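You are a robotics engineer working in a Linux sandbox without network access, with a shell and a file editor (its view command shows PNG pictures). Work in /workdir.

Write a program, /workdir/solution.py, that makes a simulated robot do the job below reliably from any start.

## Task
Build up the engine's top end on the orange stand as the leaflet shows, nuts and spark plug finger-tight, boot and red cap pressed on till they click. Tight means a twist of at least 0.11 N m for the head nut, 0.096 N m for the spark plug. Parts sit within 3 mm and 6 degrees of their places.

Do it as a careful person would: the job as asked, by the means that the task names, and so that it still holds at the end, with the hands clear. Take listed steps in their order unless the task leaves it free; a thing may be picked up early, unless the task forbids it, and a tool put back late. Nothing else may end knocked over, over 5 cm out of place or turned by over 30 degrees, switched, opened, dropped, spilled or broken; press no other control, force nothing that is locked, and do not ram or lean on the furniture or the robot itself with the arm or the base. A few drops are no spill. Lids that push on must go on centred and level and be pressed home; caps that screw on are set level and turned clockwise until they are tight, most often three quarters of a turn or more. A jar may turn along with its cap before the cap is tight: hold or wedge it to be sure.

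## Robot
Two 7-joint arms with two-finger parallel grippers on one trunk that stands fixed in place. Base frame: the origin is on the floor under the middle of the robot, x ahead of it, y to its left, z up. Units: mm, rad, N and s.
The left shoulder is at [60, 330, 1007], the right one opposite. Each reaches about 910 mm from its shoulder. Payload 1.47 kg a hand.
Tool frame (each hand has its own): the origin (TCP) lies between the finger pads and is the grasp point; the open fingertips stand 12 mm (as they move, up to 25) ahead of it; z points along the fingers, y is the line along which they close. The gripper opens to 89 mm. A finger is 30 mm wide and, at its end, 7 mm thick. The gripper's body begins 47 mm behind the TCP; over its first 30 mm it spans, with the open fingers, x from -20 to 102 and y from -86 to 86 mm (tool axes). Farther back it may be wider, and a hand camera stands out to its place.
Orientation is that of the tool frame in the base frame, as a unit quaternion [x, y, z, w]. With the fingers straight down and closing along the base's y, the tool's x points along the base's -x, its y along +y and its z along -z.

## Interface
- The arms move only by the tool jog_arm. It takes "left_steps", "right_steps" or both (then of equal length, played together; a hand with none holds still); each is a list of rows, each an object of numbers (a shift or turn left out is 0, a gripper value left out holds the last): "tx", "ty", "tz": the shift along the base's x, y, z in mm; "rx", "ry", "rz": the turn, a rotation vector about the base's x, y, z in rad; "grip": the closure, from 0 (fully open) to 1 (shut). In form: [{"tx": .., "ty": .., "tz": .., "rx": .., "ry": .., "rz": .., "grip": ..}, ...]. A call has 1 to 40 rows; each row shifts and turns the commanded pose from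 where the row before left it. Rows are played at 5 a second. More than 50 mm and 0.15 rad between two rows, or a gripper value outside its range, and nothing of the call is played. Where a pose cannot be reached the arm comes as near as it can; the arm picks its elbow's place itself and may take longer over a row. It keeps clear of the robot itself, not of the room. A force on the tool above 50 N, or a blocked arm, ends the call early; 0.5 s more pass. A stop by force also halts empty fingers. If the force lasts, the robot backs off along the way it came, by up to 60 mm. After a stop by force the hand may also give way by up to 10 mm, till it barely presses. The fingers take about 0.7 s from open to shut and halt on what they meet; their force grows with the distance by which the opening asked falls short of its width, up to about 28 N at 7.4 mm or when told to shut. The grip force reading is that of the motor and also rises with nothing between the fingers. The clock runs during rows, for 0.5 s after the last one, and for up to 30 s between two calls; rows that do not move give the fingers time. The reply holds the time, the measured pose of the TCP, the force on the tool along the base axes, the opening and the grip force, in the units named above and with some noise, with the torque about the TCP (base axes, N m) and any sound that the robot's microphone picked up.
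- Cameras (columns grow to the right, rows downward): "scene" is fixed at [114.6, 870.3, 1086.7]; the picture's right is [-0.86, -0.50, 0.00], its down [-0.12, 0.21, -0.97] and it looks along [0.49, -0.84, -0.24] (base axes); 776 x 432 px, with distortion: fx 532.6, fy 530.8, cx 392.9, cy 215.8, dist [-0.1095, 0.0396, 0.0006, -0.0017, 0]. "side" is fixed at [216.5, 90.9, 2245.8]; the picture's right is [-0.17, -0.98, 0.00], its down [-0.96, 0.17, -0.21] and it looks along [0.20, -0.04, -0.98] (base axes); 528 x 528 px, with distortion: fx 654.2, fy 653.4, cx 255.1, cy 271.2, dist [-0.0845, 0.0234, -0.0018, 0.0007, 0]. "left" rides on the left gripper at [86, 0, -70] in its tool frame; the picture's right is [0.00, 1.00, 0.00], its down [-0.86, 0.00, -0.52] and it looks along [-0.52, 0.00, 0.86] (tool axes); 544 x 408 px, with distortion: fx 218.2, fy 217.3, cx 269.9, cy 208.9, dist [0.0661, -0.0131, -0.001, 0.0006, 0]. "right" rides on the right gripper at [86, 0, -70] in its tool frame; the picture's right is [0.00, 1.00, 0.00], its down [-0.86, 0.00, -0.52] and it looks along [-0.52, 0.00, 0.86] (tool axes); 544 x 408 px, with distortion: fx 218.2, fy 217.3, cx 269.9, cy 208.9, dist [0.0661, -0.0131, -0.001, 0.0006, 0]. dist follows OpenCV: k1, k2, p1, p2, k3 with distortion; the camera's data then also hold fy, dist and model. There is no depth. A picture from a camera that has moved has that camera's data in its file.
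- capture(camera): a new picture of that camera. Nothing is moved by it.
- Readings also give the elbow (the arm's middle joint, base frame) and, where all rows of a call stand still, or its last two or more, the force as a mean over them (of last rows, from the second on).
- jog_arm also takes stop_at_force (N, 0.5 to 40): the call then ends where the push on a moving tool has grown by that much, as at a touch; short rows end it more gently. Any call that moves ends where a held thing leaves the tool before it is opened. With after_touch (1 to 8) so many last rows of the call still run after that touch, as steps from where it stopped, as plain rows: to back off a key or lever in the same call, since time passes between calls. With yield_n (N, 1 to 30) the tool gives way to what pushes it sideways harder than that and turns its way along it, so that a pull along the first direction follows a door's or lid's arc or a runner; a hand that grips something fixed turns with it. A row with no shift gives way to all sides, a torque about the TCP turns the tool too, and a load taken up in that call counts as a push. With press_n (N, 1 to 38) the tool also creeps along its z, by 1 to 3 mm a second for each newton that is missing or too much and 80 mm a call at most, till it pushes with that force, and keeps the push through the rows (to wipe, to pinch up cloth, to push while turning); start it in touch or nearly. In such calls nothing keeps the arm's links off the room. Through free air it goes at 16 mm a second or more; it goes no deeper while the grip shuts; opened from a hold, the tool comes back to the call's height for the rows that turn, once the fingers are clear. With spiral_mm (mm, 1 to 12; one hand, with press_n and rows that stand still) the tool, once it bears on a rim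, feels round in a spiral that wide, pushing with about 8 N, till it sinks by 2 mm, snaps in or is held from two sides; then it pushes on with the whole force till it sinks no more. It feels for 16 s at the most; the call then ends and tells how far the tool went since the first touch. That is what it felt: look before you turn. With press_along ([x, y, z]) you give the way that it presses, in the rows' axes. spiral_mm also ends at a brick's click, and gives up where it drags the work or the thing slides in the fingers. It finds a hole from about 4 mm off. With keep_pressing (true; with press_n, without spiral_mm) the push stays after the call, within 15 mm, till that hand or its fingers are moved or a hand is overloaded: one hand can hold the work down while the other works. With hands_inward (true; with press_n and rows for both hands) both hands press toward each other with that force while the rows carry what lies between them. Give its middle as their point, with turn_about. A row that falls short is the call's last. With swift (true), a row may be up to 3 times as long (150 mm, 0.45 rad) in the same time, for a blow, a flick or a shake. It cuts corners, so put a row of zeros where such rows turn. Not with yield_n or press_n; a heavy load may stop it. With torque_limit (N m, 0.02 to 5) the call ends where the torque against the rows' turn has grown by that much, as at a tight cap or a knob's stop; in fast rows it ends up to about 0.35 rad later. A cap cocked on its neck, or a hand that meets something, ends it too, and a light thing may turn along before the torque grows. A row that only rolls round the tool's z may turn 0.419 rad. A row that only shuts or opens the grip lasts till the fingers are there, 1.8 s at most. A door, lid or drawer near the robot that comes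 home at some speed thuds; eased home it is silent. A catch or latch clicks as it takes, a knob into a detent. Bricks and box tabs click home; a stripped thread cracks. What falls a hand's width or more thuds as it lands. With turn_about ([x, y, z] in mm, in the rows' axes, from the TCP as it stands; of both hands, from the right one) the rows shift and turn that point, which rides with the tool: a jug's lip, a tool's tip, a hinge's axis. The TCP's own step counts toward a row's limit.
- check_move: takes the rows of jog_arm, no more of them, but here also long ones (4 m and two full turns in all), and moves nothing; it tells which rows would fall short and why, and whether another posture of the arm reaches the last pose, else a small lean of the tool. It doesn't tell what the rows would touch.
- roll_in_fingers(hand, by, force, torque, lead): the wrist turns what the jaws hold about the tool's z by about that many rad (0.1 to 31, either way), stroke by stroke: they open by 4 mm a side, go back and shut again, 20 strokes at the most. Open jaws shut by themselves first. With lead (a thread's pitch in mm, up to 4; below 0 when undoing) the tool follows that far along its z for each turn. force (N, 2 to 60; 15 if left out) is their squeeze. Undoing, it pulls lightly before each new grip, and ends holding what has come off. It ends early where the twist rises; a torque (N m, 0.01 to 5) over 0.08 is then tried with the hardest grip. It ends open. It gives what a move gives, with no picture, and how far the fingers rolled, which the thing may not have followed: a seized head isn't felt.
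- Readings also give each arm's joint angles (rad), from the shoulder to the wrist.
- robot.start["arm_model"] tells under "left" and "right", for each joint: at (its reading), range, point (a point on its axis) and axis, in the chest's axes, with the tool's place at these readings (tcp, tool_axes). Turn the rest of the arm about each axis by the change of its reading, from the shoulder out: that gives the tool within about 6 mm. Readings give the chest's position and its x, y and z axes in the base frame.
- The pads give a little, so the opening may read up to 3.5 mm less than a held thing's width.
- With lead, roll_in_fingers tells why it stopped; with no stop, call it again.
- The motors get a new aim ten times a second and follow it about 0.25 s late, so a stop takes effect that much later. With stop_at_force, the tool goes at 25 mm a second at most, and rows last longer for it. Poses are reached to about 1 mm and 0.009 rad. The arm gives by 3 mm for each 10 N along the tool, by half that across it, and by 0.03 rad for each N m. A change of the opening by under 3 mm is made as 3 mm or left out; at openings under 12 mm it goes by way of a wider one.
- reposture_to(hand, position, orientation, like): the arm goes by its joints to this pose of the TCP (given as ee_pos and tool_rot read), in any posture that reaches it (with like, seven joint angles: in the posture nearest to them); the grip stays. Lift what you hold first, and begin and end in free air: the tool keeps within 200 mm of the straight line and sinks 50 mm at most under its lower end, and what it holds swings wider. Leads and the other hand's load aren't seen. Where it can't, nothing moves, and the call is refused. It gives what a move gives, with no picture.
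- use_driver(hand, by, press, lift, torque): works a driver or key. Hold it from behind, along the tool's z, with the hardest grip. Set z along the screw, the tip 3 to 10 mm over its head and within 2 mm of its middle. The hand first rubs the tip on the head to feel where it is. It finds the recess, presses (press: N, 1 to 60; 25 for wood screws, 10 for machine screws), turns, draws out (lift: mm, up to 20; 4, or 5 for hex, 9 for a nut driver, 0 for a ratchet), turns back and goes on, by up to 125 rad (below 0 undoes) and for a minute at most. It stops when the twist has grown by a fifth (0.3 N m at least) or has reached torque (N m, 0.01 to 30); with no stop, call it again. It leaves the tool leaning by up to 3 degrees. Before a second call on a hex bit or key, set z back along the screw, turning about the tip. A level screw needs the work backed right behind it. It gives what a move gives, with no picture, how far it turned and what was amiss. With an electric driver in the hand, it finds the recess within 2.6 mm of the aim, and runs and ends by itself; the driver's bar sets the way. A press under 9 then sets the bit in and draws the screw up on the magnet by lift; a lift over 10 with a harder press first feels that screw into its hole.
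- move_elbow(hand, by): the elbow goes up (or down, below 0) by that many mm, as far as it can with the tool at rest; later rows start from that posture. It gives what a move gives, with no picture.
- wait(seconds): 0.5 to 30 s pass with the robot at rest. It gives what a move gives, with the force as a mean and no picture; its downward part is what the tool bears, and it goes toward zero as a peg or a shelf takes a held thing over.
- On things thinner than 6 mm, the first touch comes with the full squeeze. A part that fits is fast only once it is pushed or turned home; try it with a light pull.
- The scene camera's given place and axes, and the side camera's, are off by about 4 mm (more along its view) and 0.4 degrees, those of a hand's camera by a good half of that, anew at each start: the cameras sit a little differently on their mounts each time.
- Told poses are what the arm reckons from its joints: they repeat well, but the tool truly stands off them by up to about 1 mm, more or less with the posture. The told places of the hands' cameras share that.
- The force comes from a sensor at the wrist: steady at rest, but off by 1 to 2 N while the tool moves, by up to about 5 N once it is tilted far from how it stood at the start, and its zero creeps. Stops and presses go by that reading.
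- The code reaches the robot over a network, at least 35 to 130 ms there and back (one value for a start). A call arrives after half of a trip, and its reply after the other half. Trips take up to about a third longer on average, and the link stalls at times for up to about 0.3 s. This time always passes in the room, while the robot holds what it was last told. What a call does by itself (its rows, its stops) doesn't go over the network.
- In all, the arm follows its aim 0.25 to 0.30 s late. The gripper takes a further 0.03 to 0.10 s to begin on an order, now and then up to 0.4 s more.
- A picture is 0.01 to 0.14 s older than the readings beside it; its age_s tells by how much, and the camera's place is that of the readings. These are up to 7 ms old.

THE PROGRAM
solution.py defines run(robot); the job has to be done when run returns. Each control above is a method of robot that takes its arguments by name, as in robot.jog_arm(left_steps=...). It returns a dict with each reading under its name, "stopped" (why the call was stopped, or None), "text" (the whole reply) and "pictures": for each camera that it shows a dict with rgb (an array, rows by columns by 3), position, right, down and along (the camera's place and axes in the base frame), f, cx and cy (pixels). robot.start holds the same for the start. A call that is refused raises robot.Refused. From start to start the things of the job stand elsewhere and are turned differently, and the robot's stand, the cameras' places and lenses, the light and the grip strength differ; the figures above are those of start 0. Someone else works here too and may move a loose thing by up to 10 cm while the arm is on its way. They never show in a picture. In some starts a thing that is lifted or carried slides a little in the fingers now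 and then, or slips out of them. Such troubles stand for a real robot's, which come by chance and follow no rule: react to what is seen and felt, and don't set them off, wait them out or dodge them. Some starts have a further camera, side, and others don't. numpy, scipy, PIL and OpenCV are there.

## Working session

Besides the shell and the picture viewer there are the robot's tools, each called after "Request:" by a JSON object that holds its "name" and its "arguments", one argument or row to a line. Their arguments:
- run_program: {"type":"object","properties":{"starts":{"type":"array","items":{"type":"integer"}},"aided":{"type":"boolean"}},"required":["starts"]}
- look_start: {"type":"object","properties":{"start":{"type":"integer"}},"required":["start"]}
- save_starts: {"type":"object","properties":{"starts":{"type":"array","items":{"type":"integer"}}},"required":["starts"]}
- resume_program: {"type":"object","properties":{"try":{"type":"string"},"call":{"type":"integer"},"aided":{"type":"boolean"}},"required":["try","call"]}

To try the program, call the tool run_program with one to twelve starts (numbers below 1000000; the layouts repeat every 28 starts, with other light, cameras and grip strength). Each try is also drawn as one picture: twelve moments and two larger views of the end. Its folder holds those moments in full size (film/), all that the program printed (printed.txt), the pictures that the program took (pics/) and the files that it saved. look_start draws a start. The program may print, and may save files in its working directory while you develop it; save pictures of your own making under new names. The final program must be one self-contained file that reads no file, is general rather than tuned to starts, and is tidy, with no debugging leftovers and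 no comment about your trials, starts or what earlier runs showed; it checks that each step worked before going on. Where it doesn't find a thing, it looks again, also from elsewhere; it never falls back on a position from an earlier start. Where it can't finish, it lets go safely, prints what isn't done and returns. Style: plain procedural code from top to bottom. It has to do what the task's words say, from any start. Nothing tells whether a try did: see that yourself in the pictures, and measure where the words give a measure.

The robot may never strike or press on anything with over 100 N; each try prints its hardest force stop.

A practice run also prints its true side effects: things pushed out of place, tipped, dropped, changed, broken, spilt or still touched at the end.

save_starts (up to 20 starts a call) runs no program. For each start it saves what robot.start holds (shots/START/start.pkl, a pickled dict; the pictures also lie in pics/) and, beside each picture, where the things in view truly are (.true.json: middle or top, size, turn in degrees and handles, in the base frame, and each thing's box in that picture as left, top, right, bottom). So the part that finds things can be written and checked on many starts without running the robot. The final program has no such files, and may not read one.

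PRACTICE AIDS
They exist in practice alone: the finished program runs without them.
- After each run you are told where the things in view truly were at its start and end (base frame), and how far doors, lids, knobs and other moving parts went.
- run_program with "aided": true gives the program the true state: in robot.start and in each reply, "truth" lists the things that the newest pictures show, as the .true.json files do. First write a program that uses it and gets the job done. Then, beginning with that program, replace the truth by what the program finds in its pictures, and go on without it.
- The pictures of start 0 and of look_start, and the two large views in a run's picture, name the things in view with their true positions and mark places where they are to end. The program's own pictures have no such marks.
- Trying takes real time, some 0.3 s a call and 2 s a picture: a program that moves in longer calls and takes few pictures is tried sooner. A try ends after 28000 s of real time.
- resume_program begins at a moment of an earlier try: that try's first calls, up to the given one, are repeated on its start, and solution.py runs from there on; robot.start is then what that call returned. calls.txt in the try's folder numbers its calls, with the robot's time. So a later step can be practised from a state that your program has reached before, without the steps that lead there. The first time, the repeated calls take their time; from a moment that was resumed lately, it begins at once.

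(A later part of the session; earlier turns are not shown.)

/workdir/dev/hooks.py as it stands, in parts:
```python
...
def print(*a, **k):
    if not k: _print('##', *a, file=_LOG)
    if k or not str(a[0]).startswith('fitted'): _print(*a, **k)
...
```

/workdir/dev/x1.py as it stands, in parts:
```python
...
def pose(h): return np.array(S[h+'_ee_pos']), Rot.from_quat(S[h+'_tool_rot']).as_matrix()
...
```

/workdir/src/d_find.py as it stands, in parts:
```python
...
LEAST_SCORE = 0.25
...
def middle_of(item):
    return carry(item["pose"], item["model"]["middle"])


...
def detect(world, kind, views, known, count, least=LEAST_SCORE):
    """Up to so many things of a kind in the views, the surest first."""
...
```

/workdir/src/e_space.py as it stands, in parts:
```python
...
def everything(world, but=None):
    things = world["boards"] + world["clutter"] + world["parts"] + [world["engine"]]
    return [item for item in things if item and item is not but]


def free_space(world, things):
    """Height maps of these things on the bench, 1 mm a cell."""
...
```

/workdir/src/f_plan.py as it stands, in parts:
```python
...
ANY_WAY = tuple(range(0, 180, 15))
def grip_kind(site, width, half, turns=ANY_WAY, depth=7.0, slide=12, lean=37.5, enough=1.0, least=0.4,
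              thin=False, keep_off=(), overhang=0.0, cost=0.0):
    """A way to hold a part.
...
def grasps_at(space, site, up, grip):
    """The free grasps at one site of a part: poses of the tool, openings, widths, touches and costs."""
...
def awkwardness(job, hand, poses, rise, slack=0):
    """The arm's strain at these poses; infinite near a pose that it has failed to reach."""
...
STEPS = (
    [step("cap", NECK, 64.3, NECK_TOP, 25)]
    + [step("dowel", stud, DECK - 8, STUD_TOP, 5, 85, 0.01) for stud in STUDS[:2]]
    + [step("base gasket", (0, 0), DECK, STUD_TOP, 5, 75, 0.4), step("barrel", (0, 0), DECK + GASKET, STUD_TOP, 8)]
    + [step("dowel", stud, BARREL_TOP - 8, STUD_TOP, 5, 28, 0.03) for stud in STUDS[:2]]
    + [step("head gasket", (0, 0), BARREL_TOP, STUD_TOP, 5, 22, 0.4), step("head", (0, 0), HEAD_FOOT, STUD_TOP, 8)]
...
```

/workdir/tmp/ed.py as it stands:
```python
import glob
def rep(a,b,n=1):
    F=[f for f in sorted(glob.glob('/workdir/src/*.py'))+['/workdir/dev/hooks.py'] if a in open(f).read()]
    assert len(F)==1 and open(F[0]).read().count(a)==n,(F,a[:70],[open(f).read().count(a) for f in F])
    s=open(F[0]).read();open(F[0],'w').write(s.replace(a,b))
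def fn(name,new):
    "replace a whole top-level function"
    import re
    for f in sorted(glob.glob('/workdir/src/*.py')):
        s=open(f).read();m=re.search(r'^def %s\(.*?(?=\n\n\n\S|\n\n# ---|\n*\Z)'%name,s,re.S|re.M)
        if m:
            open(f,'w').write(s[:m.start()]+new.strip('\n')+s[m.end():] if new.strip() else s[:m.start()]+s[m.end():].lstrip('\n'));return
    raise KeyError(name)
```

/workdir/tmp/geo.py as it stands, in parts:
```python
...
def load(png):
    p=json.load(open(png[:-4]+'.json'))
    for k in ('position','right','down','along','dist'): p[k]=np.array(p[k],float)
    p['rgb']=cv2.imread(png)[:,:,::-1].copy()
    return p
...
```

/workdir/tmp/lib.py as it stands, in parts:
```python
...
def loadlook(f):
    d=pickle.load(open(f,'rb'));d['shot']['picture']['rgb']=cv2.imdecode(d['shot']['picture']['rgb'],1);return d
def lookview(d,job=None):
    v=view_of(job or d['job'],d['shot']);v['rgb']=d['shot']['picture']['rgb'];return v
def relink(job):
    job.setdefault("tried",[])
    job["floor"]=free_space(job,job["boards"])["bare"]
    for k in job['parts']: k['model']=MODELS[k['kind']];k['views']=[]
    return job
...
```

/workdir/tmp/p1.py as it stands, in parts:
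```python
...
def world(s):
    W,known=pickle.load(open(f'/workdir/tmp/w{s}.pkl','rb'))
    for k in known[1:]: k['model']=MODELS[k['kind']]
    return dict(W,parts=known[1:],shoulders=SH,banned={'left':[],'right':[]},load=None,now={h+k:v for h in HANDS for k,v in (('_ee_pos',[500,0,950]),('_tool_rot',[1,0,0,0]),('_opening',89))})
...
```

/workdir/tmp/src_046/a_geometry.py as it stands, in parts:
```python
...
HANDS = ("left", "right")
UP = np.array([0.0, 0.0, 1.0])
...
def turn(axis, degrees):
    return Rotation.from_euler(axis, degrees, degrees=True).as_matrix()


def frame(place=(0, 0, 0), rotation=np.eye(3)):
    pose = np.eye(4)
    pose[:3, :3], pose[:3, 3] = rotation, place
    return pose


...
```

```bash
cd /workdir; cat tmp/k3.py; echo ------; cat tmp/d3.py; echo -----; cat tmp/lib.py; echo ----; cat mkres.py
```

```text
from lib import *
for run in sorted(glob.glob('/workdir/runs/046_*')+glob.glob('/workdir/runs/038_*')):
    job=relink(pickle.load(open(run+'/step00.pkl','rb')));it=[p for p in job['parts'] if p['kind']=='cap'][0];goal=goal_of(job,STEPS[0]);t=time.time()
    def ln(p): return round(np.degrees(np.arccos(-p[2,2])))
    p=best_plan(job,it,goal);out=[run[-3:],'%.0fs'%(time.time()-t),p and '%s c%.1f %d>%d'%(p['hand'][0],p['cost'],ln(p['pose']),ln(p['release']))]
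    pl=free_places(job,everything(job,it),25,30,0.4)[0];it['pose']=lying('cap',pl,pl[2],0)
    p=best_plan(job,it,goal);out+=['lying',p and '%s c%.1f %d>%d'%(p['hand'][0],p['cost'],ln(p['pose']),ln(p['release']))]
    if not p:
        p,g=plan_aside(job,it,goal);out+=['aside',g and len(g['targets'])]
    for st in (1,2,5,6):
        try: job=relink(pickle.load(open(run+'/step%02d.pkl'%st,'rb')))
        except: continue
        seat=STEPS[st]['seat']
        space, grip = free_space(job, everything(job)), grip_kind(np.eye(4), 12.0, (0, 1.5), depth=3.0, lean=45, least=0.6)
        sites = [job["engine"]["pose"] @ seat @ frame(UP * 13, turn("z", angle)) for angle in ANY_WAY]
        ways = [(cost + awkwardness(job, hand, pose[None], 80)[0], hand, pose, opening) for site in sites for pose, opening, _, _, cost in grasps_at(space, site, UP, grip) for hand in HANDS]
        w=min(ways,key=lambda w:w[0],default=None);out+=['|',w and '%.1f %d'%(w[0],ln(w[2]))]
    print(*out,flush=True)
------
from lib import *
var=sys.argv[1];runs=sorted(glob.glob('/workdir/runs/046_*')+glob.glob('/workdir/runs/038_*'))
import lib;lib.LEAST_SCORE=0.12
_p=None
def patches2(view,shade,z,known,closing):
    return _p(view,shade,z,known,closing)+(_p(view,'steel',z,known,closing) if shade=='grey' else [])
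if 'S' in var: lib.patches=patches2
for run in runs:
    W=relink(pickle.load(open(run+'/world.pkl','rb')));V=[]
    for f in sorted(glob.glob(run+'/look0[01]*.pkl'))[:11]:
        d=loadlook(f);v=lookview(d,W);V.append(v);s=v['shades'];s['steel']=np.maximum(s['grey'],s['black'])
    real=[middle_of(p) for p in W['parts'] if p['kind']=='dowel']
    if '161' in run: real[3]=np.array([467,317,757.])
    known=[p for p in W['parts'] if p['kind']!='dowel']+[W['engine']]+[c for c in W['clutter'] if c['kind']=='leaflet']
    t=time.time();F=detect(W,'dowel',V,known,9)
    print(run[-3:],'%.0fs'%(time.time()-t),' '.join(('%d' if min(np.linalg.norm(middle_of(f)-r) for r in real)<6 else '(%d)')%(100*f['score']) for f in F),flush=True)
-----
import sys,glob,json,pickle,time
sys.path.insert(0,'/workdir/tmp')
for _f in sorted(glob.glob('/workdir/src/[a-z]_*.py')): exec(compile(open(_f).read(),_f,'exec'))
import geo,truth as TR
np.set_printoptions(precision=2,suppress=True,linewidth=200)
def toolpose(st,h): return frame(st[h+'_ee_pos'],Rotation.from_quat(st[h+'_tool_rot']).as_matrix())
def survey_views(s,pat='runs/012_start%d/pics/0*%s.png'):
    st=geo.start(s);V=[]
    for h in HANDS:
        P=[geo.load(f) for f in sorted(glob.glob('/workdir/'+pat%(s,h)))]
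        told=np.linalg.inv(toolpose(st,h))@told_eye(st['pictures'][h])
        m=true_mount(P,told,88.8);cast=np.median([colour_cast(p['rgb']) for p in P[1:]],0)
        for p in P[1:]:
            tool=told_eye(p)@np.linalg.inv(told)
            v=make_view(p,tool@m,cast,[thing('hand',tool,model(finger_solids(88.8)))]);v['rgb']=p['rgb'];v['fix']=np.linalg.inv(told)@m;V.append(v)
    return V
def draw(view,items,scale=1,box=None,others=()):
    im=view['rgb'][:,:,::-1];o=np.zeros(2)
    if box is not None:
        c,r=box;im=cv2.getRectSubPix(np.ascontiguousarray(im),(2*r+1,2*r+1),(float(c[0]),float(c[1])));o=np.array(c)-r
    im=cv2.resize(im,None,fx=scale,fy=scale,interpolation=cv2.INTER_CUBIC);im=(255*(im/255.)**.8).astype(np.uint8)
    for it in items:
        if not it['model']['edges']: 
            for b in it['model']['solids']: cv2.polylines(im,[cv2.convexHull(((pixels(view,carry(it['pose'],b['corners']))-o+.5)*scale-.5).round().astype(np.int32))],True,(255,255,0),1)
            continue
        p=edge_points(view,it['model'],it['pose'],others)[0]
        for u in (pixels(view,carry(it['pose'],p))-o+.5)*scale-.5: cv2.circle(im,tuple(u.round().astype(int).tolist()),1 if scale>2.5 else 0,(255,0,255),-1)
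    return im
def closeup(view,it,half,out=260,others=()):
    m=middle_of(it);r=int(half*218/np.linalg.norm(m-view['eye'][:3,3]))
    im=draw(view,[it],out/(2*r+1),(pixels(view,m[None])[0],r),others);return cv2.resize(im,(out,out))
def sheet(ims,cols,f='/workdir/tmp/a.png'):
    ims=list(ims)
    while len(ims)%cols: ims.append(ims[0]*0)
    cv2.imwrite(f,np.vstack([np.hstack(ims[i:i+cols]) for i in range(0,len(ims),cols)]))
NAMES={'barrel':'cylinder barrel','head':'cylinder head','base gasket':'base gasket','head gasket':'head gasket','nut':'head nut','washer':'copper washer','dowel':'hollow dowel','plug':'spark plug','boot':'plug boot','cap':'filler cap'}
def views_from(s,files):
    st=geo.start(s%28 if s<28 else s%28);M={};V=[]
    for h in HANDS:
        P=[geo.load(f) for f in sorted(glob.glob('/workdir/runs/012_start%d/pics/0*%s.png'%(s,h)))]
        told=np.linalg.inv(toolpose(st,h))@told_eye(st['pictures'][h]);M[h]=told,true_mount(P,told,88.8),np.median([colour_cast(p['rgb']) for p in P[1:]],0)
    for f in files:
        p=geo.load(f);told,m,cast=M['left' if 'left' in f.split('/')[-1] else 'right'];tool=told_eye(p)@np.linalg.inv(told)
        v=make_view(p,tool@m,cast,[thing('hand',tool,model(finger_solids(88.8)))]);v['rgb']=p['rgb'];v['f']=f;V.append(v)
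    return V
def loadlook(f):
    d=pickle.load(open(f,'rb'));d['shot']['picture']['rgb']=cv2.imdecode(d['shot']['picture']['rgb'],1);return d
def lookview(d,job=None):
    v=view_of(job or d['job'],d['shot']);v['rgb']=d['shot']['picture']['rgb'];return v
def relink(job):
    job.setdefault("tried",[])
    job["floor"]=free_space(job,job["boards"])["bare"]
    for k in job['parts']: k['model']=MODELS[k['kind']];k['views']=[]
    return job
def worldof(s):
    f=[f for f in sorted(glob.glob('/workdir/runs/0*_start*/world.pkl')) if int(f.split('start')[1].split('/')[0])%28==s][-1]
    return relink(pickle.load(open(f,'rb'))),f[:-9]
def compare(s,job):
    T=TR.things(s);e,a=TR.engine(s);p=job['engine']['pose'];L=['%d E%s a%.1f'%(s,(p[:3,3]-np.r_[e,740]).round(1),wrapped(bearing(p[:3,0])-np.degrees(a)))]
    for it in job['parts']:
        k=it['kind'];m=middle_of(it)+(it['pose'][:3,0]*6 if k=='barrel' else 0);c=[t for t in T if t['name']==NAMES.get(k,k)];t=min(c,key=lambda t:np.linalg.norm(t['centre']-m)) if c else None
        tilt=np.degrees(np.arccos(it['pose'][2,2]));x=''
        if t and np.linalg.norm(m-t['centre'])<15:
            d=m-t['centre'];da=wrapped(bearing(it['pose'][:3,2])-t['yaw']+90) if k=='nut' else wrapped(bearing(it['pose'][:3,0])-t['yaw'])
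            da={'barrel':da,'nut':da,'head':wrapped(2*da)/2}.get(k,wrapped(4*da)/4 if 'gask' in k else 0)
            if np.abs(d).max()>2.5: x+=' d%s'%d.round()
            if abs(tilt-t['tilt'])>6: x+=' t%d/%d'%(tilt,t['tilt'])
            if abs(da)>5: x+=' a%d'%da
        elif k in('dowel','washer','barrel','head','base gasket','head gasket'): x+=' FALSE%s'%m.round()
        elif k in('plug','boot','nut') and abs(tilt-90)>12: x+=' t%d'%tilt
        if x or it['score']<.4: L.append('%s %d%s'%(k,100*it['score'],x))
    L+=['%s%s'%(c['kind'],(c['model']['corners'].min(0)[:2]-e).round()) for c in job['clutter'] if c['kind']=='leaflet']+['boards %d'%len(job['boards'])]+['LACK '+k for k in WANTED if lacking(job,k)]
    print(' | '.join(L))
----cat: mkres.py: No such file or directory
```

```bash
cd /workdir; cat tmp/mkres.py; echo; sed -n 45,75p src/d_find.py; sed -n 150,260p src/d_find.py; echo ------; cat src/h_look.py
```

```text
"""mkres RUN PKL 'python body' [RUN PKL body ...] -> dev/resume.py (states embedded); prints the call to resume from"""
import sys,pickle,base64,zlib
A=sys.argv[1:];out='\n_RES = {}\n'
for run,pk,body in zip(A[::3],A[1::3],A[2::3]):
    d=pickle.load(open('/workdir/runs/%s/%s.pkl'%(run,pk),'rb'));job=d.get('job',d);t=job['now']['time']
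    C=[l.split() for l in open('/workdir/runs/%s/calls.txt'%run)];c=[l for l in C if float(l[1])<=t+0.01 and l[3]!='check_move'][-1]
    out+='_RES[%r] = (%r, %r)\n'%(float(c[1]),base64.b64encode(zlib.compress(pickle.dumps(job))).decode(),body);print(run,'call',c,t)
open('/workdir/dev/resume.py','w').write(out+'''
def run(robot):
    import base64, zlib
    state, body = _RES[min(_RES, key=lambda t: abs(t - robot.start['time']))]
    job = _pk.loads(zlib.decompress(base64.b64decode(state)))
    job.setdefault('tried', []); job['robot'] = robot; job['now'].update(robot.start)
    for k in job['parts']: k['model'] = MODELS[k['kind']]; k['views'] = []
    for b in job['boards']: b['pose'] = standing(b['pose'][:3, 3], job['bench'], bearing(b['pose'][:3, 0]))
    task = job['to do'][0]
    try: exec(body, globals(), dict(job=job, task=task))
    except (Failed, Missed) as e: print('ended: %s' % e)
''')

    lens = np.array([[view["focal"][0], 0, view["centre"][0]], [0, view["focal"][1], view["centre"][1]], [0, 0, 1]])
    flat = cv2.undistortPoints(spots.reshape(-1, 1, 2).astype(float), lens, np.array(view["dist"], float))[:, 0]
    rays = np.c_[flat, np.ones(len(flat))] @ view["eye"][:3, :3].T
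    eye = view["eye"][:3, 3]
    return eye + rays * ((z - eye[2]) / np.minimum(rays[:, 2], -0.05))[:, None]


def patches(view, shade, z, known, closing, strength):
    """The patches of a shade that no known thing explains: middle, length, width and direction on a level."""
    mask = view["shades"][shade] > strength
    mask &= ~footprint(view, view["own"] + known, 1)
    mask[-30:] = False
    mask = cv2.morphologyEx(mask.astype(np.uint8), cv2.MORPH_CLOSE, np.ones((closing, closing), np.uint8))
    mask = cv2.morphologyEx(mask, cv2.MORPH_OPEN, np.ones((3, 3), np.uint8))
    found = []
    for contour in cv2.findContours(mask, cv2.RETR_EXTERNAL, cv2.CHAIN_APPROX_NONE)[0]:
        (x, y), (length, width), angle = cv2.minAreaRect(on_level(view, contour, z)[:, :2].astype(np.float32))
        if width > length:
            length, width, angle = width, length, angle + 90
        place = np.array([x, y, z])
        found.append({"place": place, "length": length, "width": width, "angle": angle,
                      "range": np.linalg.norm(place - view["eye"][:3, 3]), "view": view})
    return found


def on_plate(world, places):
    """Whether places are over the stand's plate."""
    local = carry(np.linalg.inv(world["engine"]["pose"]), places)
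    return (np.abs(local[..., 0]) < 75) & (np.abs(local[..., 1] + 15) < 77)


    spare = abs(patch["length"] - 2 * MODELS[kind]["middle"][2]) / 2
    rests = [(z, 0) for z in floors] + [(world["bench"] + 5, pitch) for pitch in (-25, 25) if by_an_edge]
    for along, (z, pitch), turned in itertools.product((0,) if spare < 6 else (-spare, 0, spare), rests, (0, 180)):
        result.append((lying(kind, place + along * heading(angle), z, angle + turned, pitch), loose))
    return result


def covering(shade, patch, views, bench):
    """The poses, at any height and tilt, in which a gasket best covers its shade in the views."""
    chance, eye = np.random.default_rng(0), patch["view"]["eye"][:3, 3]
    face = np.vstack([circle(31, 0, sides=12), oblong(-39, 39, -39, 39, 0, 12), circle(38, 0, sides=8)])
    beside = np.vstack([circle(19, 0, sides=8), oblong(-50, 50, -50, 50, 0, 25)])
    shares = (eye[2] - bench - chance.uniform(0, STUD_TOP, 4000)) / (eye[2] - patch["place"][2])
    places = eye + np.outer(shares, patch["place"] - eye)
    turns = Rotation.from_euler("zyz", chance.uniform(0, (90, 90, 360), (4000, 3)), degrees=True)
    for spread in (12, 8, 5, 3):
        places = places + chance.normal(0, spread, places.shape)
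        turns = Rotation.from_rotvec(chance.normal(0, spread / 50, places.shape)) * turns
        placed = [points @ turns.inv().as_matrix() + places[:, None] for points in (face, beside)]
        inner, outer = (sum(sample(view["shades"][shade], pixels(view, points)) for view in views).mean(1)
                        for points in placed)
        best = np.tile(np.argsort(outer - inner)[:40], 25)
        places, turns = places[best], turns[best]
    return [frame(place, rotation if rotation[2, 2] > 0 else rotation @ DOWN)
            for place, rotation in zip(places[:6], turns.as_matrix())]


def views_of(views, place, most=4):
    """The nearest views that have this place in their picture."""
    place = np.asarray(place, float)[None]
    seeing = [view for view in views
              if in_picture(view, pixels(view, place))[0] and not hidden(view, place, view["own"])[0]]
    return sorted(seeing, key=lambda view: np.linalg.norm(view["eye"][:3, 3] - place))[:most]


def neighbours(items, place, within=170):
    return [item for item in items if np.linalg.norm((middle_of(item) - place)[:2]) < within]


def bore_sign(view, kind, pose):
    """From -1 to 1, whether a part's open end shows dark inside its rim; 0 if that end faces away."""
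    if pose[:3, 2] @ unit(view["eye"][:3, 3] - pose[:3, 3]) > -0.1:
        return 0.0
    ring, bore = (sample(view["shades"]["log light"],
                         pixels(view, carry(pose, [circle(radius, z, sides=12) for z in (-1, 0, 1)])))
                  for radius in BORES[kind])
    if kind == "cap":
        return float(np.clip(5 * np.percentile(ring - bore, 70, axis=1).max() - 2.5, -0.3, 1))
    return float(np.clip(4 * (np.percentile(ring, 40, axis=1) - bore.mean(1)).max() - 1, -1, 1))


def odds(world, kind, pose, views):
    """What speaks for or against a pose of a loose part, apart from its edges."""
    middle = carry(pose, MODELS[kind]["middle"])
    heights = [middle[2] - ground(world, middle + 2 * heading(way)) for way in range(0, 360, 90)]
    rags = [item["model"]["solids"][0]["planes"] for item in world["clutter"] if item["kind"] == "rag"]
    if max(heights) < 0.3 or any((planes @ np.r_[middle, 1] < 0).all() for planes in rags):
        return -1.0
    if kind in ("nut", "plug", "boot") and abs(pose[2, 2]) > 0.8:
        return -0.15 * (max(heights) < DECK)
    floating = kind in LYING_RADIUS and abs(pose[2, 2]) < 0.02 and min(heights) > LYING_RADIUS[kind] + 4
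    open_end = np.mean([bore_sign(view, kind, pose) for view in views]) if kind in BORES else 0.0
    return 0.15 * open_end - 0.1 * floating


def detect(world, kind, views, known, count, least=LEAST_SCORE):
    """Up to so many things of a kind in the views, the surest first."""
    shade, closing, height, shortest, longest = WANTED[kind]
    masked = known + (holders(world) if kind in ("dowel", "plug") else [])
    if shade in ("green", "copper"):  # nothing on the engine has these shades
        masked = [item for item in known if item["kind"] != "engine" or kind == "washer"]
    strengths = (50, 15) if kind == "dowel" else (50,)  # its thin rim fades on bright wood
    seeds = [patch for view, strength in itertools.product(views, strengths)
             for patch in patches(view, shade, world["bench"] + height, masked, closing, strength)
             if shortest < patch["length"] < longest and patch["range"] < 430]
    found, tried = [], []
    for patch in sorted(seeds, key=lambda patch: patch["range"]):
        place = patch["place"]
        if sum(np.linalg.norm(place - other) < 10 for other in tried) >= 2:
            continue
        if any(np.linalg.norm((middle_of(item) - place)[:2]) < 9 and item["score"] > 0.7 for item in found):
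            continue
        tried.append(place)
        seeing, near = views_of(views, place, 3) or [patch["view"]], neighbours(known, place)
        options, spans = guesses(world, kind, patch), (6, 5, 4, 3, 2, 2)
        if kind.endswith("gasket"):
            seeing = seeing + [view for view in [patch["view"]] if not any(view is other for other in seeing)]
            options += [(pose, [6, 6, 6, 10, 10, 10]) for pose in covering(shade, patch, seeing, world["bench"])]
            spans = (14, 10, 8, 6, 4, 3, 2, 2)
        for guess, spread in options:
            if kind in ("dowel", "plug"):
                match = likeness(MODELS[kind], guess, seeing, near, SHIFTS) - 0.005 * np.linalg.norm(SHIFTS, axis=1)
                guess, spans = shifted(guess, SHIFTS[match.argmax()]), spans[-3:]
            pose, score, in_sight = fit(MODELS[kind], guess, seeing, spread, near, spans)
            if in_sight > 0.3:
                found.append(dict(thing(kind, pose, score=score), rank=score + odds(world, kind, pose, seeing)))
    kept = []
    for item in sorted(found, key=lambda item: -item["rank"]):
        alone = all(np.linalg.norm(middle_of(item) - middle_of(other)) > 11 for other in kept)
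        if alone and len(kept) < count and item["score"] > least:
            kept.append(item)
    return kept


def top_map(views, shade, z, low, high, known):
    """A shade on a level plane, 1 mm a cell, as most of the views that see each cell have it."""
    grid = np.dstack(np.meshgrid(np.arange(low[0], high[0], 4.0), np.arange(low[1], high[1], 4.0), [z], indexing="ij"))
    size = (4 * grid.shape[1], 4 * grid.shape[0])
    total, weight = np.zeros(size[::-1], np.float32), np.zeros(size[::-1], np.float32)
    for view in views:
        spots = cv2.resize(pixels(view, grid + [1.5, 1.5, 0]).astype(np.float32), size)
------

# ---------------------------------------------------------------- looking

def snapshot(job, hand):
    """A hand camera's picture, with the fingers as they stand in it."""
    picture = call(job, "capture", camera=hand)["pictures"][hand]
    fingers = thing("fingers", tool_pose(job, hand), model(finger_solids(max(opening_of(job, hand), 4))))
    return {"hand": hand, "picture": picture, "own": [fingers]}


def view_of(job, shot):
    camera = job["cameras"][shot["hand"]]
    return make_view(shot["picture"], told_eye(shot["picture"]) @ camera["fix"], camera["cast"], shot["own"])


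def look(job, hand):
    return view_of(job, snapshot(job, hand))


def stand_over(job, hand, place):
    """Brings a hand's camera to look straight down from a place, or from as near to it as is free."""
    shoulder = job["shoulders"][hand]
    place = np.r_[max(place[0], shoulder[0] + 330), place[1:]]
    rotation = turn("z", bearing(place - shoulder) / 2) @ turn("y", -31) @ DOWN
    pose = frame(place - rotation @ (86, 0, -70), rotation)
    travel(job, hand, clear_over(job, hand, pose, OPEN, 30), OPEN)


def look_down(job, hand, place):
    stand_over(job, hand, place)
    return snapshot(job, hand)


def calibrate(job, hand, shots):
    """Learns how a hand's camera truly sits and what cast it has, from pictures with open fingers."""
    pictures = [shot["picture"] for shot in shots]
    told = np.linalg.inv(shots[0]["own"][0]["pose"]) @ told_eye(pictures[0])
    job["cameras"][hand] = {"fix": np.linalg.inv(told) @ true_mount(pictures, told, 88.8),
                            "cast": np.median([colour_cast(picture["rgb"]) for picture in pictures], axis=0)}


def find_stand(job):
    """Finds the engine on its stand, and with it the bench's height, from high up."""
    for hand, offset in (("left", (540, -240, 125)), ("right", (540, 240, 125)),
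                         ("left", (470, 0, 150)), ("right", (470, 0, 150))):
        shot = look_down(job, hand, job["shoulders"][hand] + offset)
        job["cameras"].setdefault(hand, {"fix": np.eye(4), "cast": colour_cast(shot["picture"]["rgb"])})
        view = view_of(job, shot)
        low = np.round(view["eye"][:2, 3]) - (280, 400)
        for bench in job["bench"] + np.array([0, -20, 20, -40, 40]):
            pose, score = find_engine(MODELS["engine"], [view], bench, low, low + (680, 800))
            if score > 0.5:
                return frame(pose[:3, 3], turn("z", bearing(pose[:3, 0]))), shot
    raise Failed("the engine's stand can't be found")


def sight_engine(job, views, anchor=(0, 0, STUD_TOP), shape=None):
    """Brings the engine's pose up to date, so that it is truest at the anchor. False if it has gone from there."""
    engine, load = job["engine"], job["load"]
    others = neighbours(job["parts"], engine["pose"][:3, 3])
    if load:
        others.append(dict(load, pose=tool_pose(job, load["hand"]) @ load["pose"]))
    pose, score, in_sight = fit(shape or engine["model"], engine["pose"], views, [4, 4, 0.3, 0.1, 0.1, 3], others)
    glimpse = load and load["kind"] == "boot"  # the hand then hides all but the plug, which tells no distance
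    if score > 0.3 and (not glimpse or np.linalg.norm((pose - engine["pose"])[:2, 3]) > 3):
        rotation = turn("z", bearing(pose[:3, 0]))
        engine["pose"] = frame(np.r_[(carry(pose, anchor) - rotation @ anchor)[:2], job["bench"]], rotation)
    return score > 0.3 or bool(load and in_sight < 0.1)


def find_engine_again(job):
    """Looks for the engine from above with a free hand, for it may have been moved."""
    engine, views = job["engine"], []
    hands = [hand for hand in HANDS if not job["load"] or hand != job["load"]["hand"]]
    for hand, offset in itertools.product(hands, ((-70, 0, 370), (-30, 90, 350), (-30, -90, 350))):
        views.append(view_of(job, look_down(job, hand, engine["pose"][:3, 3] + offset)))
        if fit(engine["model"], engine["pose"], views, [1, 1, 0.3, 0.1, 0.1, 1])[1] > 0.4:
            return
        pose, score = find_engine(engine["model"], views, job["bench"], job["low"], job["high"])
        if score > 0.4:
            engine["pose"] = standing(pose[:3, 3], job["bench"], bearing(pose[:3, 0]))
            return
    raise Missed("the engine's stand can't be found")


def in_frame(view, pose):
    """A view with all its poses given in the frame of a pose."""
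    back = np.linalg.inv(pose)
    return dict(view, eye=back @ view["eye"], own=[dict(part, pose=back @ part["pose"]) for part in view["own"]])


def sweep(job, offset=(0, 0, 0)):
    """Pictures of the whole work place, by each hand of its side."""
    shots = []
    for hand, side in (("left", 1), ("right", -1)):
        spots = [(15, 0, 300), (20, 170, 265), (20, 370, 265), (-190, 370, 265), (-190, 170, 265), (-170, 0, 300)]
        for spot in spots if hand == "left" else spots[1:-1]:
            with contextlib.suppress(Missed):
                shots.append(look_down(job, hand, job["centre"] + np.multiply(spot, (1, side, 1)) + offset))
    return shots


def lacking(job, kind):
    """How many parts of a kind are still to be fitted but haven't been found."""
    return sum(task["kind"] == kind for task in job["to do"]) - sum(item["kind"] == kind for item in job["parts"])


def find_parts(job, views, least=LEAST_SCORE):
    """Finds anew all the parts that are still to be fitted. What near looks have shown at a place counts more."""
    def beside(item, others, within):
        return [other for other in others
                if other["kind"] == item["kind"] and np.linalg.norm(middle_of(other) - middle_of(item)) < within]

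    def doubts(item):
        return len(beside(item, job["mistakes"], 10))

    confirmed, job["parts"] = [item for item in job["parts"] if item.get("confirmed")], []
    without_plate = dict(job["engine"], model=model(job["engine"]["model"]["solids"][1:]))
    leaflets = [item for item in job["clutter"] if item["kind"] == "leaflet"]
    for engine, kind in itertools.product((job["engine"], without_plate), WANTED):
        wanted = lacking(job, kind)
        found = detect(job, kind, views, job["parts"] + leaflets + [engine], wanted + 3, least) if wanted else []
        for item in sorted((item for item in found if doubts(item) < 2), key=doubts)[:wanted]:
            same = [other for other in beside(item, confirmed, 5)
                    if abs(other["pose"][:3, 2] @ item["pose"][:3, 2]) > 0.95 and kind in LYING_RADIUS]
            job["parts"].append(same[0] if same else dict(item, views=views_of(views, middle_of(item), 3)))


def search(job, views=()):
    """Looks over the work place until every part that is needed is found.

    Each time it looks from other places and takes fainter finds too; a near look will tell which are true.
    """
    views = list(views)
    for share in (1.0, 0.8, 0.65):
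        if views and not any(lacking(job, kind) for kind in WANTED):
            return
        job["offsets"] = np.roll(job["offsets"], -1, axis=0)
        views += [view_of(job, shot) for shot in sweep(job, job["offsets"][-1])]
        find_parts(job, views, share * LEAST_SCORE)


def feel_board(job):
    """How much higher a board is than it was seen, by touch."""
    options = [(hand, frame(place + UP * (fingertip(20) + 18), turn("z", bearing(place - shoulder)) @ DOWN))
               for place in free_places(job, everything(job), 30, 30) for hand, shoulder in job["shoulders"].items()]
    if not options:
        return 0.0
    hand, pose = min(options, key=lambda way: awkwardness(job, way[0], way[1][None], 30)[0] + way[1][1, 3] / 1000)
    travel(job, hand, pose, 20)
    touched = feel_down(job, hand, 36, 4)
    error = height_of(job, hand) - fingertip(opening_of(job, hand)) - GIVE - job["bench"] - BOARD
    move(job, hand, shifted(pose, 15 * UP), 0.5)
    return error if touched else 0.0


def map_bench(job, views, engine):
    """Finds the boards, the parts and what else is on the bench, with the engine at this pose."""
    job["bench"] = engine[2, 3]
    job["engine"] = thing("engine", standing(engine[:3, 3], job["bench"], bearing(engine[:3, 0])))
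    job["boards"] = find_boards(views, job["engine"], job["low"], job["high"])
    job["floor"] = free_space(job, job["boards"])["bare"]
    find_parts(job, views)
    job["clutter"] = find_clutter(job, views, job["parts"] + [job["engine"]])


def survey(job):
    """Finds everything on the bench. The bench's height is taken from the engine at first, then felt."""
    pose, overview = find_stand(job)
    job.update(engine=thing("engine", pose), centre=pose[:3, 3], bench=pose[2, 3],
               low=np.round(pose[:2, 3]) - (400, 620), high=np.round(pose[:2, 3]) + (360, 620))
    shots = sweep(job)
    for hand in HANDS:
        calibrate(job, hand, [shot for shot in shots if shot["hand"] == hand])
    views = [view_of(job, shot) for shot in shots + [overview]]
    pose = max((fit(MODELS["engine"], shifted(pose, UP * higher), views, [4, 4, 4, 0.05, 0.05, 3],
                    spans=(8, 6, 6, 4, 4, 3, 2, 2)) for higher in (0, -8, 8)), key=lambda result: result[1])[0]
    map_bench(job, views, pose)
    for offset in job["offsets"]:
        if len(job["boards"]) < 2:
            views += [view_of(job, shot) for shot in sweep(job, offset)]
            map_bench(job, views, pose)
    error = feel_board(job)
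    views = [in_frame(view, frame(-UP * np.clip(error, -2.5, 2.5))) for view in views]
    map_bench(job, views, fit(MODELS["engine"], shifted(pose, UP * error), views, [4, 4, 0.01, 0.05, 0.05, 3])[0])
    search(job, views)


def other_poses(job, item):
    """How else a part could lie where it was seen, with how far off each guess may be and how likely it is."""
    kind, pose, place = item["kind"], item["pose"], middle_of(item)
    free, flat = [3, 3, 3, 10, 10, 10], [3, 3, 0.05, 0.1, 0.1, 10]
    options = [(pose, free, 0.0)]
    if kind == "barrel":
        options += [(pose @ frame(rotation=turn("z", angle)), free, -0.01) for angle in (90, 180, 270)]
    if kind in SYMMETRY:
        return options + [(settled(job, kind, pose), flat, 0.05)]
    floors = {ground(job, place + 10 * heading(way)) for way in range(0, 360, 45)}
    if kind == "cap":
        options += [(guess, free, 0.0) for guess in leaning(kind, place, job["bench"]) if len(floors) > 1]
        options += [(standing(place, z), flat, 0.1) for z in floors]
        options += [(lying(kind, place, z, bearing(pose[:3, 2])), flat, 0.08) for z in floors if abs(pose[2, 2]) < 0.8]
        return options + [(end_for_end(item["model"], guess), spread, bonus) for guess, spread, bonus in options]
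    if kind == "washer":
        options += [(guess, [4, 4, 1.5, 25, 25, 25], -0.05) for guess in on_edge(place, ground(job, place))]
    if abs(pose[2, 2]) > 0.8 or kind not in LYING_RADIUS:
        levels = [z + 8 if kind == "washer" and pose[2, 3] > z + 4 else z for z in floors]
        return options + [(standing(place, z), flat, 0.1) for z in levels]
    options.append((end_for_end(item["model"], pose), free, 0.0))
    return options + [(lying(kind, place, z, bearing(pose[:3, 2]) + turned), flat, 0.04 if kind == "plug" else 0.08)
                      for z in floors for turned in (0, 180)]


def look_again(job, hand, item):
    """Brings a part's pose up to date with a near picture. Ends the try if the part isn't there any more."""
    view, kind, shape = look(job, hand), item["kind"], item["model"]
    known = [other for other in job["parts"] + [job["engine"]] if other is not item]
    near, level = neighbours(known, middle_of(item)), [4, 4, 0.05, 0.1, 0.1, 8]
    score = fit(shape, item["pose"], [view], level, near)[1]
    if score < 0.5:
        fresh = detect(job, kind, [view], known, 1)
        if fresh and fresh[0]["rank"] > score + odds(job, kind, item["pose"], [view]) + 0.12:
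            moved = np.linalg.norm(middle_of(fresh[0]) - middle_of(item)) > 6
            item.update(fresh[0], views=[] if moved else item["views"])
            near = neighbours(known, middle_of(item))
        elif score < LEAST_SCORE * (0.6 if item.get("confirmed") else 1):
            job["parts"] = [other for other in job["parts"] if other is not item]
            job["mistakes"].append(item)
            raise Missed(f"the {kind} isn't where it was seen")
    item["views"] = item["views"][:2] + item["views"][2:][-1:] + [view]
    fits = [(fit(shape, guess, item["views"], spread, near, (4, 3, 2, 2)), bonus)
            for guess, spread, bonus in other_poses(job, item)]
    pose = max(((pose, score + bonus + odds(job, kind, pose, item["views"])) for (pose, score, _), bonus in fits),
               key=lambda option: option[1])[0]
    item["pose"], item["score"], _ = fit(shape, pose, [view], level, near, (4, 3, 2, 2))
    item["confirmed"] = True


def sight_load(job, view):
    """Corrects how the load sits in the fingers.

    One view tells little of a small thing's distance, so that is taken to have slid the way its weight pulls.
    """
    load = job["load"]
    shape, tool = load["model"], tool_pose(job, load["hand"])
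    level = frame(tool[:3, 3], turn("z", bearing(tool[:3, 1]) - 90))
    view, guess = in_frame(view, level), np.linalg.inv(level) @ tool @ load["pose"]
    if is_round(load["kind"]):
        firm, slid, spans = [0.3, 0.2, 0.3, 0.3, 1, 0.3], [0.3, 0.2, 3, 0.3, 8, 0.3], (4, 3, 2, 2)
    else:
        firm, slid, spans = [2, 2, 2, 3, 3, 2], [3, 2, 3, 3, 8, 2], (8, 6, 4, 3, 2, 2)
    if load["kind"] == "washer":
        slid[4] = 1.5
    options = [(fit(shape, guess, [view], firm, spans=spans), 0.12)]
    options += [(fit(shape, shifted(guess, -UP * by), [view], slid, spans=(8, 6, 4, 3, 2, 2)), 0.0) for by in (0, 4)]
    if load["kind"] in ("nut", "plug", "boot"):
        other_way = fit(shape, end_for_end(shape, guess), [view], slid, spans=spans)
        bore_up = load["kind"] == "nut" and bore_sign(view, "nut", other_way[0]) == 1
        options.append((other_way, 0.4 if bore_up else -0.15))
    (pose, score, _), bonus = max(options, key=lambda option: option[0][1] + option[1])
    if score + max(bonus, 0) > 0.35:
        load["pose"] = np.linalg.inv(tool) @ level @ pose


def dowel_shows(view, seat):
    """Whether a seated dowel's bright rim shows in front of its stud."""
    top = carry(seat, UP * 16)
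    way = bearing(view["eye"][:3, 3] - top)
    arc = np.array([heading(way + angle) for angle in range(-40, 41, 10)])
    tops = top + np.outer(np.arange(-1, 1.1, 0.5), heading(way))[:, None]
    outer, inner = (sample(view["shades"]["light"], pixels(view, tops + radius * arc)).mean(1) for radius in (5.1, 2.0))
    return (outer - inner).max() > 0.12


def gasket_shows(view, kind, seat, engine):
    """Whether a gasket's colour or its glare, and not bare metal, shows all round the bore."""
    ring = carry(seat, circle(33, GASKET))
    spots = pixels(view, ring)[None]
    covered = np.maximum(sample(view["shades"][WANTED[kind][0]], spots), 1 - sample(view["shades"]["grey"], spots))[0]
    return np.sum((covered < 0.4) & ~hidden(view, ring, view["own"] + [engine])) < 5


def seen_at(job, kind, seat, views):
    """The part that the views show at or near a seat, or None. All this is in the engine's frame."""
    if kind == "dowel":
        return thing(kind, seat) if dowel_shows(views[-1], seat) else None
    engine = dict(job["engine"], pose=np.eye(4))
    if kind.endswith("gasket") and not any(gasket_shows(view, kind, seat, engine) for view in views):
        return None
    options = [(shifted(seat, UP * higher), [1, 1, 3, 3, 3, 2]) for higher in (0, 8)]
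    if kind == "washer":  # it may hang aslant on its stud's tip
        options[1:] = [(seat @ frame(UP * 12, turn("z", angle) @ turn("y", 50)), [1, 1, 1, 8, 8, 8])
                       for angle in range(0, 360, 30)]
    fits = [fit(MODELS[kind], guess, views, spread, [engine], (4, 3, 2, 2)) for guess, spread in options]
    pose, score, in_sight = max(fits, key=lambda result: result[1])
    least = 0.33 if kind.endswith("gasket") else LEAST_SCORE
    return thing(kind, pose, score=score) if score > least and in_sight > 0.1 else None
```

```bash
cd /workdir/tmp; ls -d ../runs/046_*; W=170 ./lg ../runs/046_start167 0 30 2>&1 | head -50
```

```text
../runs/046_start160
../runs/046_start161
../runs/046_start162
../runs/046_start163
../runs/046_start164
../runs/046_start165
../runs/046_start166
../runs/046_start167
../runs/046_start168
../runs/046_start169
../runs/046_start170
../runs/046_start171
 .66 r j9 [576. -351.6 774.1] ln0 tw0 F [0.3, 0.1, 0.3] Mz -0.01 op 20.5 @7: FORCE
 .68 r j5 [576. -351.6 774.1] ln0 tw0 F [0.1, 0.4, 0.7] Mz -0.01 op 20.5 @2: FORCE
 board error -1.0 740.6129171363392
 search {'washer': 1}
 SURVEY [671.3 37.1 739.7] az91.5 tilt0.0 120.2
 SET_ASIDE
 plan nut None
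 SLIDE_STAND
 STEP 0 cap t 161.0 real 307
 LAY_DOWN
#26 again cap 0.95 [686.4 344.4 755.4] az-4.1 tilt0.0 d [-0.6 2.4 0.]
#27 again cap 0.91 [686.5 343.9 755.4] az2.9 tilt0.0 d [0.1 -0.6 0.]
#27 load 0.87/0.88/0.88 d [0.3 0.1 0.1] a0.3 [715.3 58.7 829.2]
 engine 0.00 0.00 [641.3 54. 739.7] az94.0 tilt0.0 raw [641.3 54. 739.7] az94.0 tilt0.0
 lower to 829.9
 .208 l j5 [705.5 57.8 831.1] ln0 tw27 F [-2.0, -0.5, 0.4] Mz 0.0 op 30.4 @5: FORCE
 .215 l j3 [705.3 57.5 827.9] ln0 tw27 F [-0.7, -1.0, 0.2] Mz 0.0 op 30.4 went [-0.2, -0.2, -2.7] | heard: snap | @3: SANK
 lowered True
#29 seen cap ['0.95/1.00', '0.94/1.00'] [0.4 0. 1.6] az0.1 tilt1.1
## fitted: cap
 STEP 1 dowel t 217.6 real 412
#30 again dowel 0.64 [566.8 312.4 756.7] az0.6 tilt0.0 d [-0.2 0.8 0.4]
#31 again dowel 0.51 [566.5 312.6 756.7] az-2.5 tilt0.0 d [-0.2 0.2 0.]
#32 load 0.28/0.36/0.23 d [-0.2 -0. -0.1] a0.2 [672.3 87.4 923.7]
 lower to 833.7 drop 40.0
 .241 l j17 [672.5 87.7 872.3] ln0 tw40 F [-0.4, -0.1, -0.1] Mz 0.0 op 12.2 
 lowered True
#33 seen dowel ['0.79/0.56', '0.76/0.62'] [0. 0. 0.] az0.0 tilt0.0
## fitted: dowel
 STEP 2 dowel t 244.0 real 455
#34 again dowel 0.55 [621.6 394.2 756.7] az-0.1 tilt0.0 d [-0.4 0.8 0.]
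#35 again dowel 0.43 [621.5 394.2 756.7] az-3.7 tilt0.0 d [-0.1 -0. 0.]
 .254 l j6 [621.5 394.6 774.8] ln0 tw5 F [0.1, 0.1, 0.4] Mz 0.0 op 25.9 @6: FORCE
#36 load 0.33/0.39/0.21 d [-0.3 -0. -0.3] a0.2 [612.8 19.2 923.6]
 lower to 833.5 drop 29.1
 .266 l j20 [612.4 20. 862.6] ln0 tw63 F [1.1, -1.8, -0.1] Mz 0.02 op 12.2 
 lowered True
#37 seen dowel ['0.81/0.93', '0.82/0.91'] [0. 0. 0.] az0.0 tilt0.0
## fitted: dowel
 STEP 3 base gasket t 268.9 real 492
#38 again base gasket 0.85 [766.5 403. 757.5] az177.5 tilt0.0 d [-0.7 0.5 -0.2]
#39 again base gasket 0.86 [766.8 402.7 758.4] az177.6 tilt0.1 d [0.3 -0.4 1.]
#40 load 0.76/0.75/0.76 d [-0.1 0.4 0.2] a0.7 [641.5 54.1 915.2]
 lower to 825.1 drop 5.5
 .297 l j26 [642. 53.3 859.4] ln1 tw29 F [-0.7, 0.0, -0.2] Mz 0.02 op 86.1 @18: FORCE
 .298 l j10 [642.3 53.2 859.6] ln1 tw29 F [-0.6, -0.3, -0.1] Mz 0.01 op 86.1 @3: FORCE
 .299 l j10 [642.2 53. 859.] ln1 tw29 F [-2.1, 0.5, 0.3] Mz 0.08 op 86.1 @3: FORCE
 .318 l j3 [640.9 52.2 828.4] ln3 tw29 F [1.0, -2.2, -0.3] Mz 0.02 op 86.1 went [-0.5, -0.9, -1.6] | @3: SANK
 lowered True
#41 seen base gasket ['0.70/0.60', '0.64/0.64'] [-0.3 0.5 1.3] az-0.1 tilt1.2
```

```bash
cd /workdir/tmp; cat > e40.py <<'EOF'
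from ed import *
rep('''    strengths = (50, 15) if kind == "dowel" else (50,)  # its thin rim fades on bright wood
''','''    strengths = (50, 15) if kind == "dowel" and least < LEAST_SCORE else (50,)  # its thin rim fades on bright wood
''')
EOF
python e40.py; cat > k4.py <<'EOF'
from lib import *
def ln(p): return round(np.degrees(np.arccos(-p[2,2])))
for run in sorted(glob.glob('/workdir/runs/046_*')):
    out=[run[-3:]]
    for st in (1,2,5):
        try: job=relink(pickle.load(open(run+'/step%02d.pkl'%st,'rb')))
        except: continue
        seat=STEPS[st]['seat'];t=time.time()
        space, grip = free_space(job, everything(job)), grip_kind(np.eye(4), 12.0, (0, 1.5), depth=3.0, lean=75, least=0.6)
        sites = [job["engine"]["pose"] @ seat @ frame(UP * 13, turn("z", angle)) for angle in ANY_WAY]
        ways = [(cost + awkwardness(job, hand, pose[None], 80)[0], hand, pose, opening) for site in sites for pose, opening, _, _, cost in grasps_at(space, site, UP, grip) for hand in HANDS]
        w=min(ways,key=lambda w:w[0],default=None);out+=['|',len(ways),w and '%.1f %d'%(w[0],ln(w[2])),'%.0fs'%(time.time()-t)]
    print(*out,flush=True)
EOF
cat > d3.py <<'EOF'
from lib import *
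runs=sorted(glob.glob('/workdir/runs/046_start16[1-4]'))
for run in runs:
    W=relink(pickle.load(open(run+'/world.pkl','rb')));V=[]
    for f in sorted(glob.glob(run+'/look0[0-2]*.pkl'))[:23 if '161' in run else 11]:
        d=loadlook(f);v=lookview(d,W);V.append(v)
    real=[middle_of(p) for p in W['parts'] if p['kind']=='dowel']
    if '161' in run: real=real[:3]+[np.array([467,317,757.])]
    known=[p for p in W['parts'] if p['kind']!='dowel']+[W['engine']]+[c for c in W['clutter'] if c['kind']=='leaflet']
    for sh in (1,0.8,0.65):
        t=time.time();F=detect(W,'dowel',V,known,9,sh*LEAST_SCORE)
        print(run[-3:],sh,'%.0fs'%(time.time()-t),' '.join(('%d' if min(np.linalg.norm(middle_of(f)-r) for r in real)<6 else '(%d)')%(100*f['score'])+str(middle_of(f).round()[:2]) for f in F),flush=True)
EOF
export OMP_NUM_THREADS=1; (python k4.py > o1.txt 2>&1 &); python d3.py; cat o1.txt; grep -n LEAST_SCORE ../src/*.py | head -3
```

```text
161 1 3s 31[424. 121.] 29[485. 239.] 29[373. 274.]
161 0.8 9s 31[424. 121.] 29[485. 239.] 29[373. 274.]
161 0.65 9s 31[424. 121.] 29[485. 239.] 29[373. 274.] 19[467. 317.] (18)[557. 113.] (16)[ 538. -391.]
162 1 1s 56[531. 456.] 55[580. 569.] 55[541. 507.] 53[573. 502.]
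162 0.8 2s 56[531. 456.] 55[580. 569.] 55[541. 507.] 53[573. 502.] (23)[781. 665.]
162 0.65 2s 56[531. 456.] 55[580. 569.] 55[541. 507.] 53[573. 502.] (19)[728. 719.] (23)[781. 665.]
163 1 1s 54[622. 316.] 53[618. 369.] 48[590. 197.] 48[649. 229.]
163 0.8 2s 54[622. 316.] 53[618. 369.] 48[590. 197.] 48[649. 229.] (36)[558. 178.] (28)[553. 217.] (20)[818. 688.] (20)[831. 563.]
163 0.65 2s 54[622. 316.] 53[618. 369.] 48[590. 197.] 48[649. 229.] (36)[558. 178.] (28)[553. 217.] (20)[818. 688.] (20)[831. 563.] (16)[549. 209.]
164 1 1s 43[380. 212.] 43[483. 338.] 42[399. 321.] 41[471. 425.]
164 0.8 2s 43[471. 424.] 43[380. 212.] 43[483. 338.] 42[399. 321.] (20)[637. 604.] (20)[674. 154.]
164 0.65 2s 43[471. 424.] 43[380. 212.] 43[483. 338.] 42[399. 321.] (20)[637. 604.] (19)[667. 149.] (19)[606. 180.] (18)[680. 151.] (20)[674. 154.]
160 | 12 4.7 75 0s | 0 None 0s | 742 1.6 0 0s
161 | 10 4.7 75 0s | 2 5.6 75 0s | 742 1.6 0 0s
162 | 10 4.7 75 0s | 0 None 0s | 740 1.6 0 0s
163 | 14 4.7 75 0s | 4 inf 75 0s | 742 1.6 0 0s
164 | 0 None 0s | 12 5.1 75 0s | 732 1.6 0 0s
165 | 14 4.7 75 0s | 0 None 0s | 742 1.6 0 0s
166 | 0 None 0s | 14 4.7 75 0s | 728 2.5 8 0s
167 | 0 None 0s | 12 4.7 75 0s | 730 1.6 0 0s
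168 | 12 4.7 75 0s | 0 None 0s | 742 1.6 0 0s
169 | 14 4.7 75 0s | 0 None 0s | 742 1.6 0 0s
170
171 | 8 4.8 75 0s | 2 inf 75 0s | 740 1.6 0 0s
../src/d_find.py:17:LEAST_SCORE = 0.25
../src/d_find.py:215:def detect(world, kind, views, known, count, least=LEAST_SCORE):
../src/d_find.py:221:    strengths = (50, 15) if kind == "dowel" and least < LEAST_SCORE else (50,)  # its thin rim fades on bright wood
```

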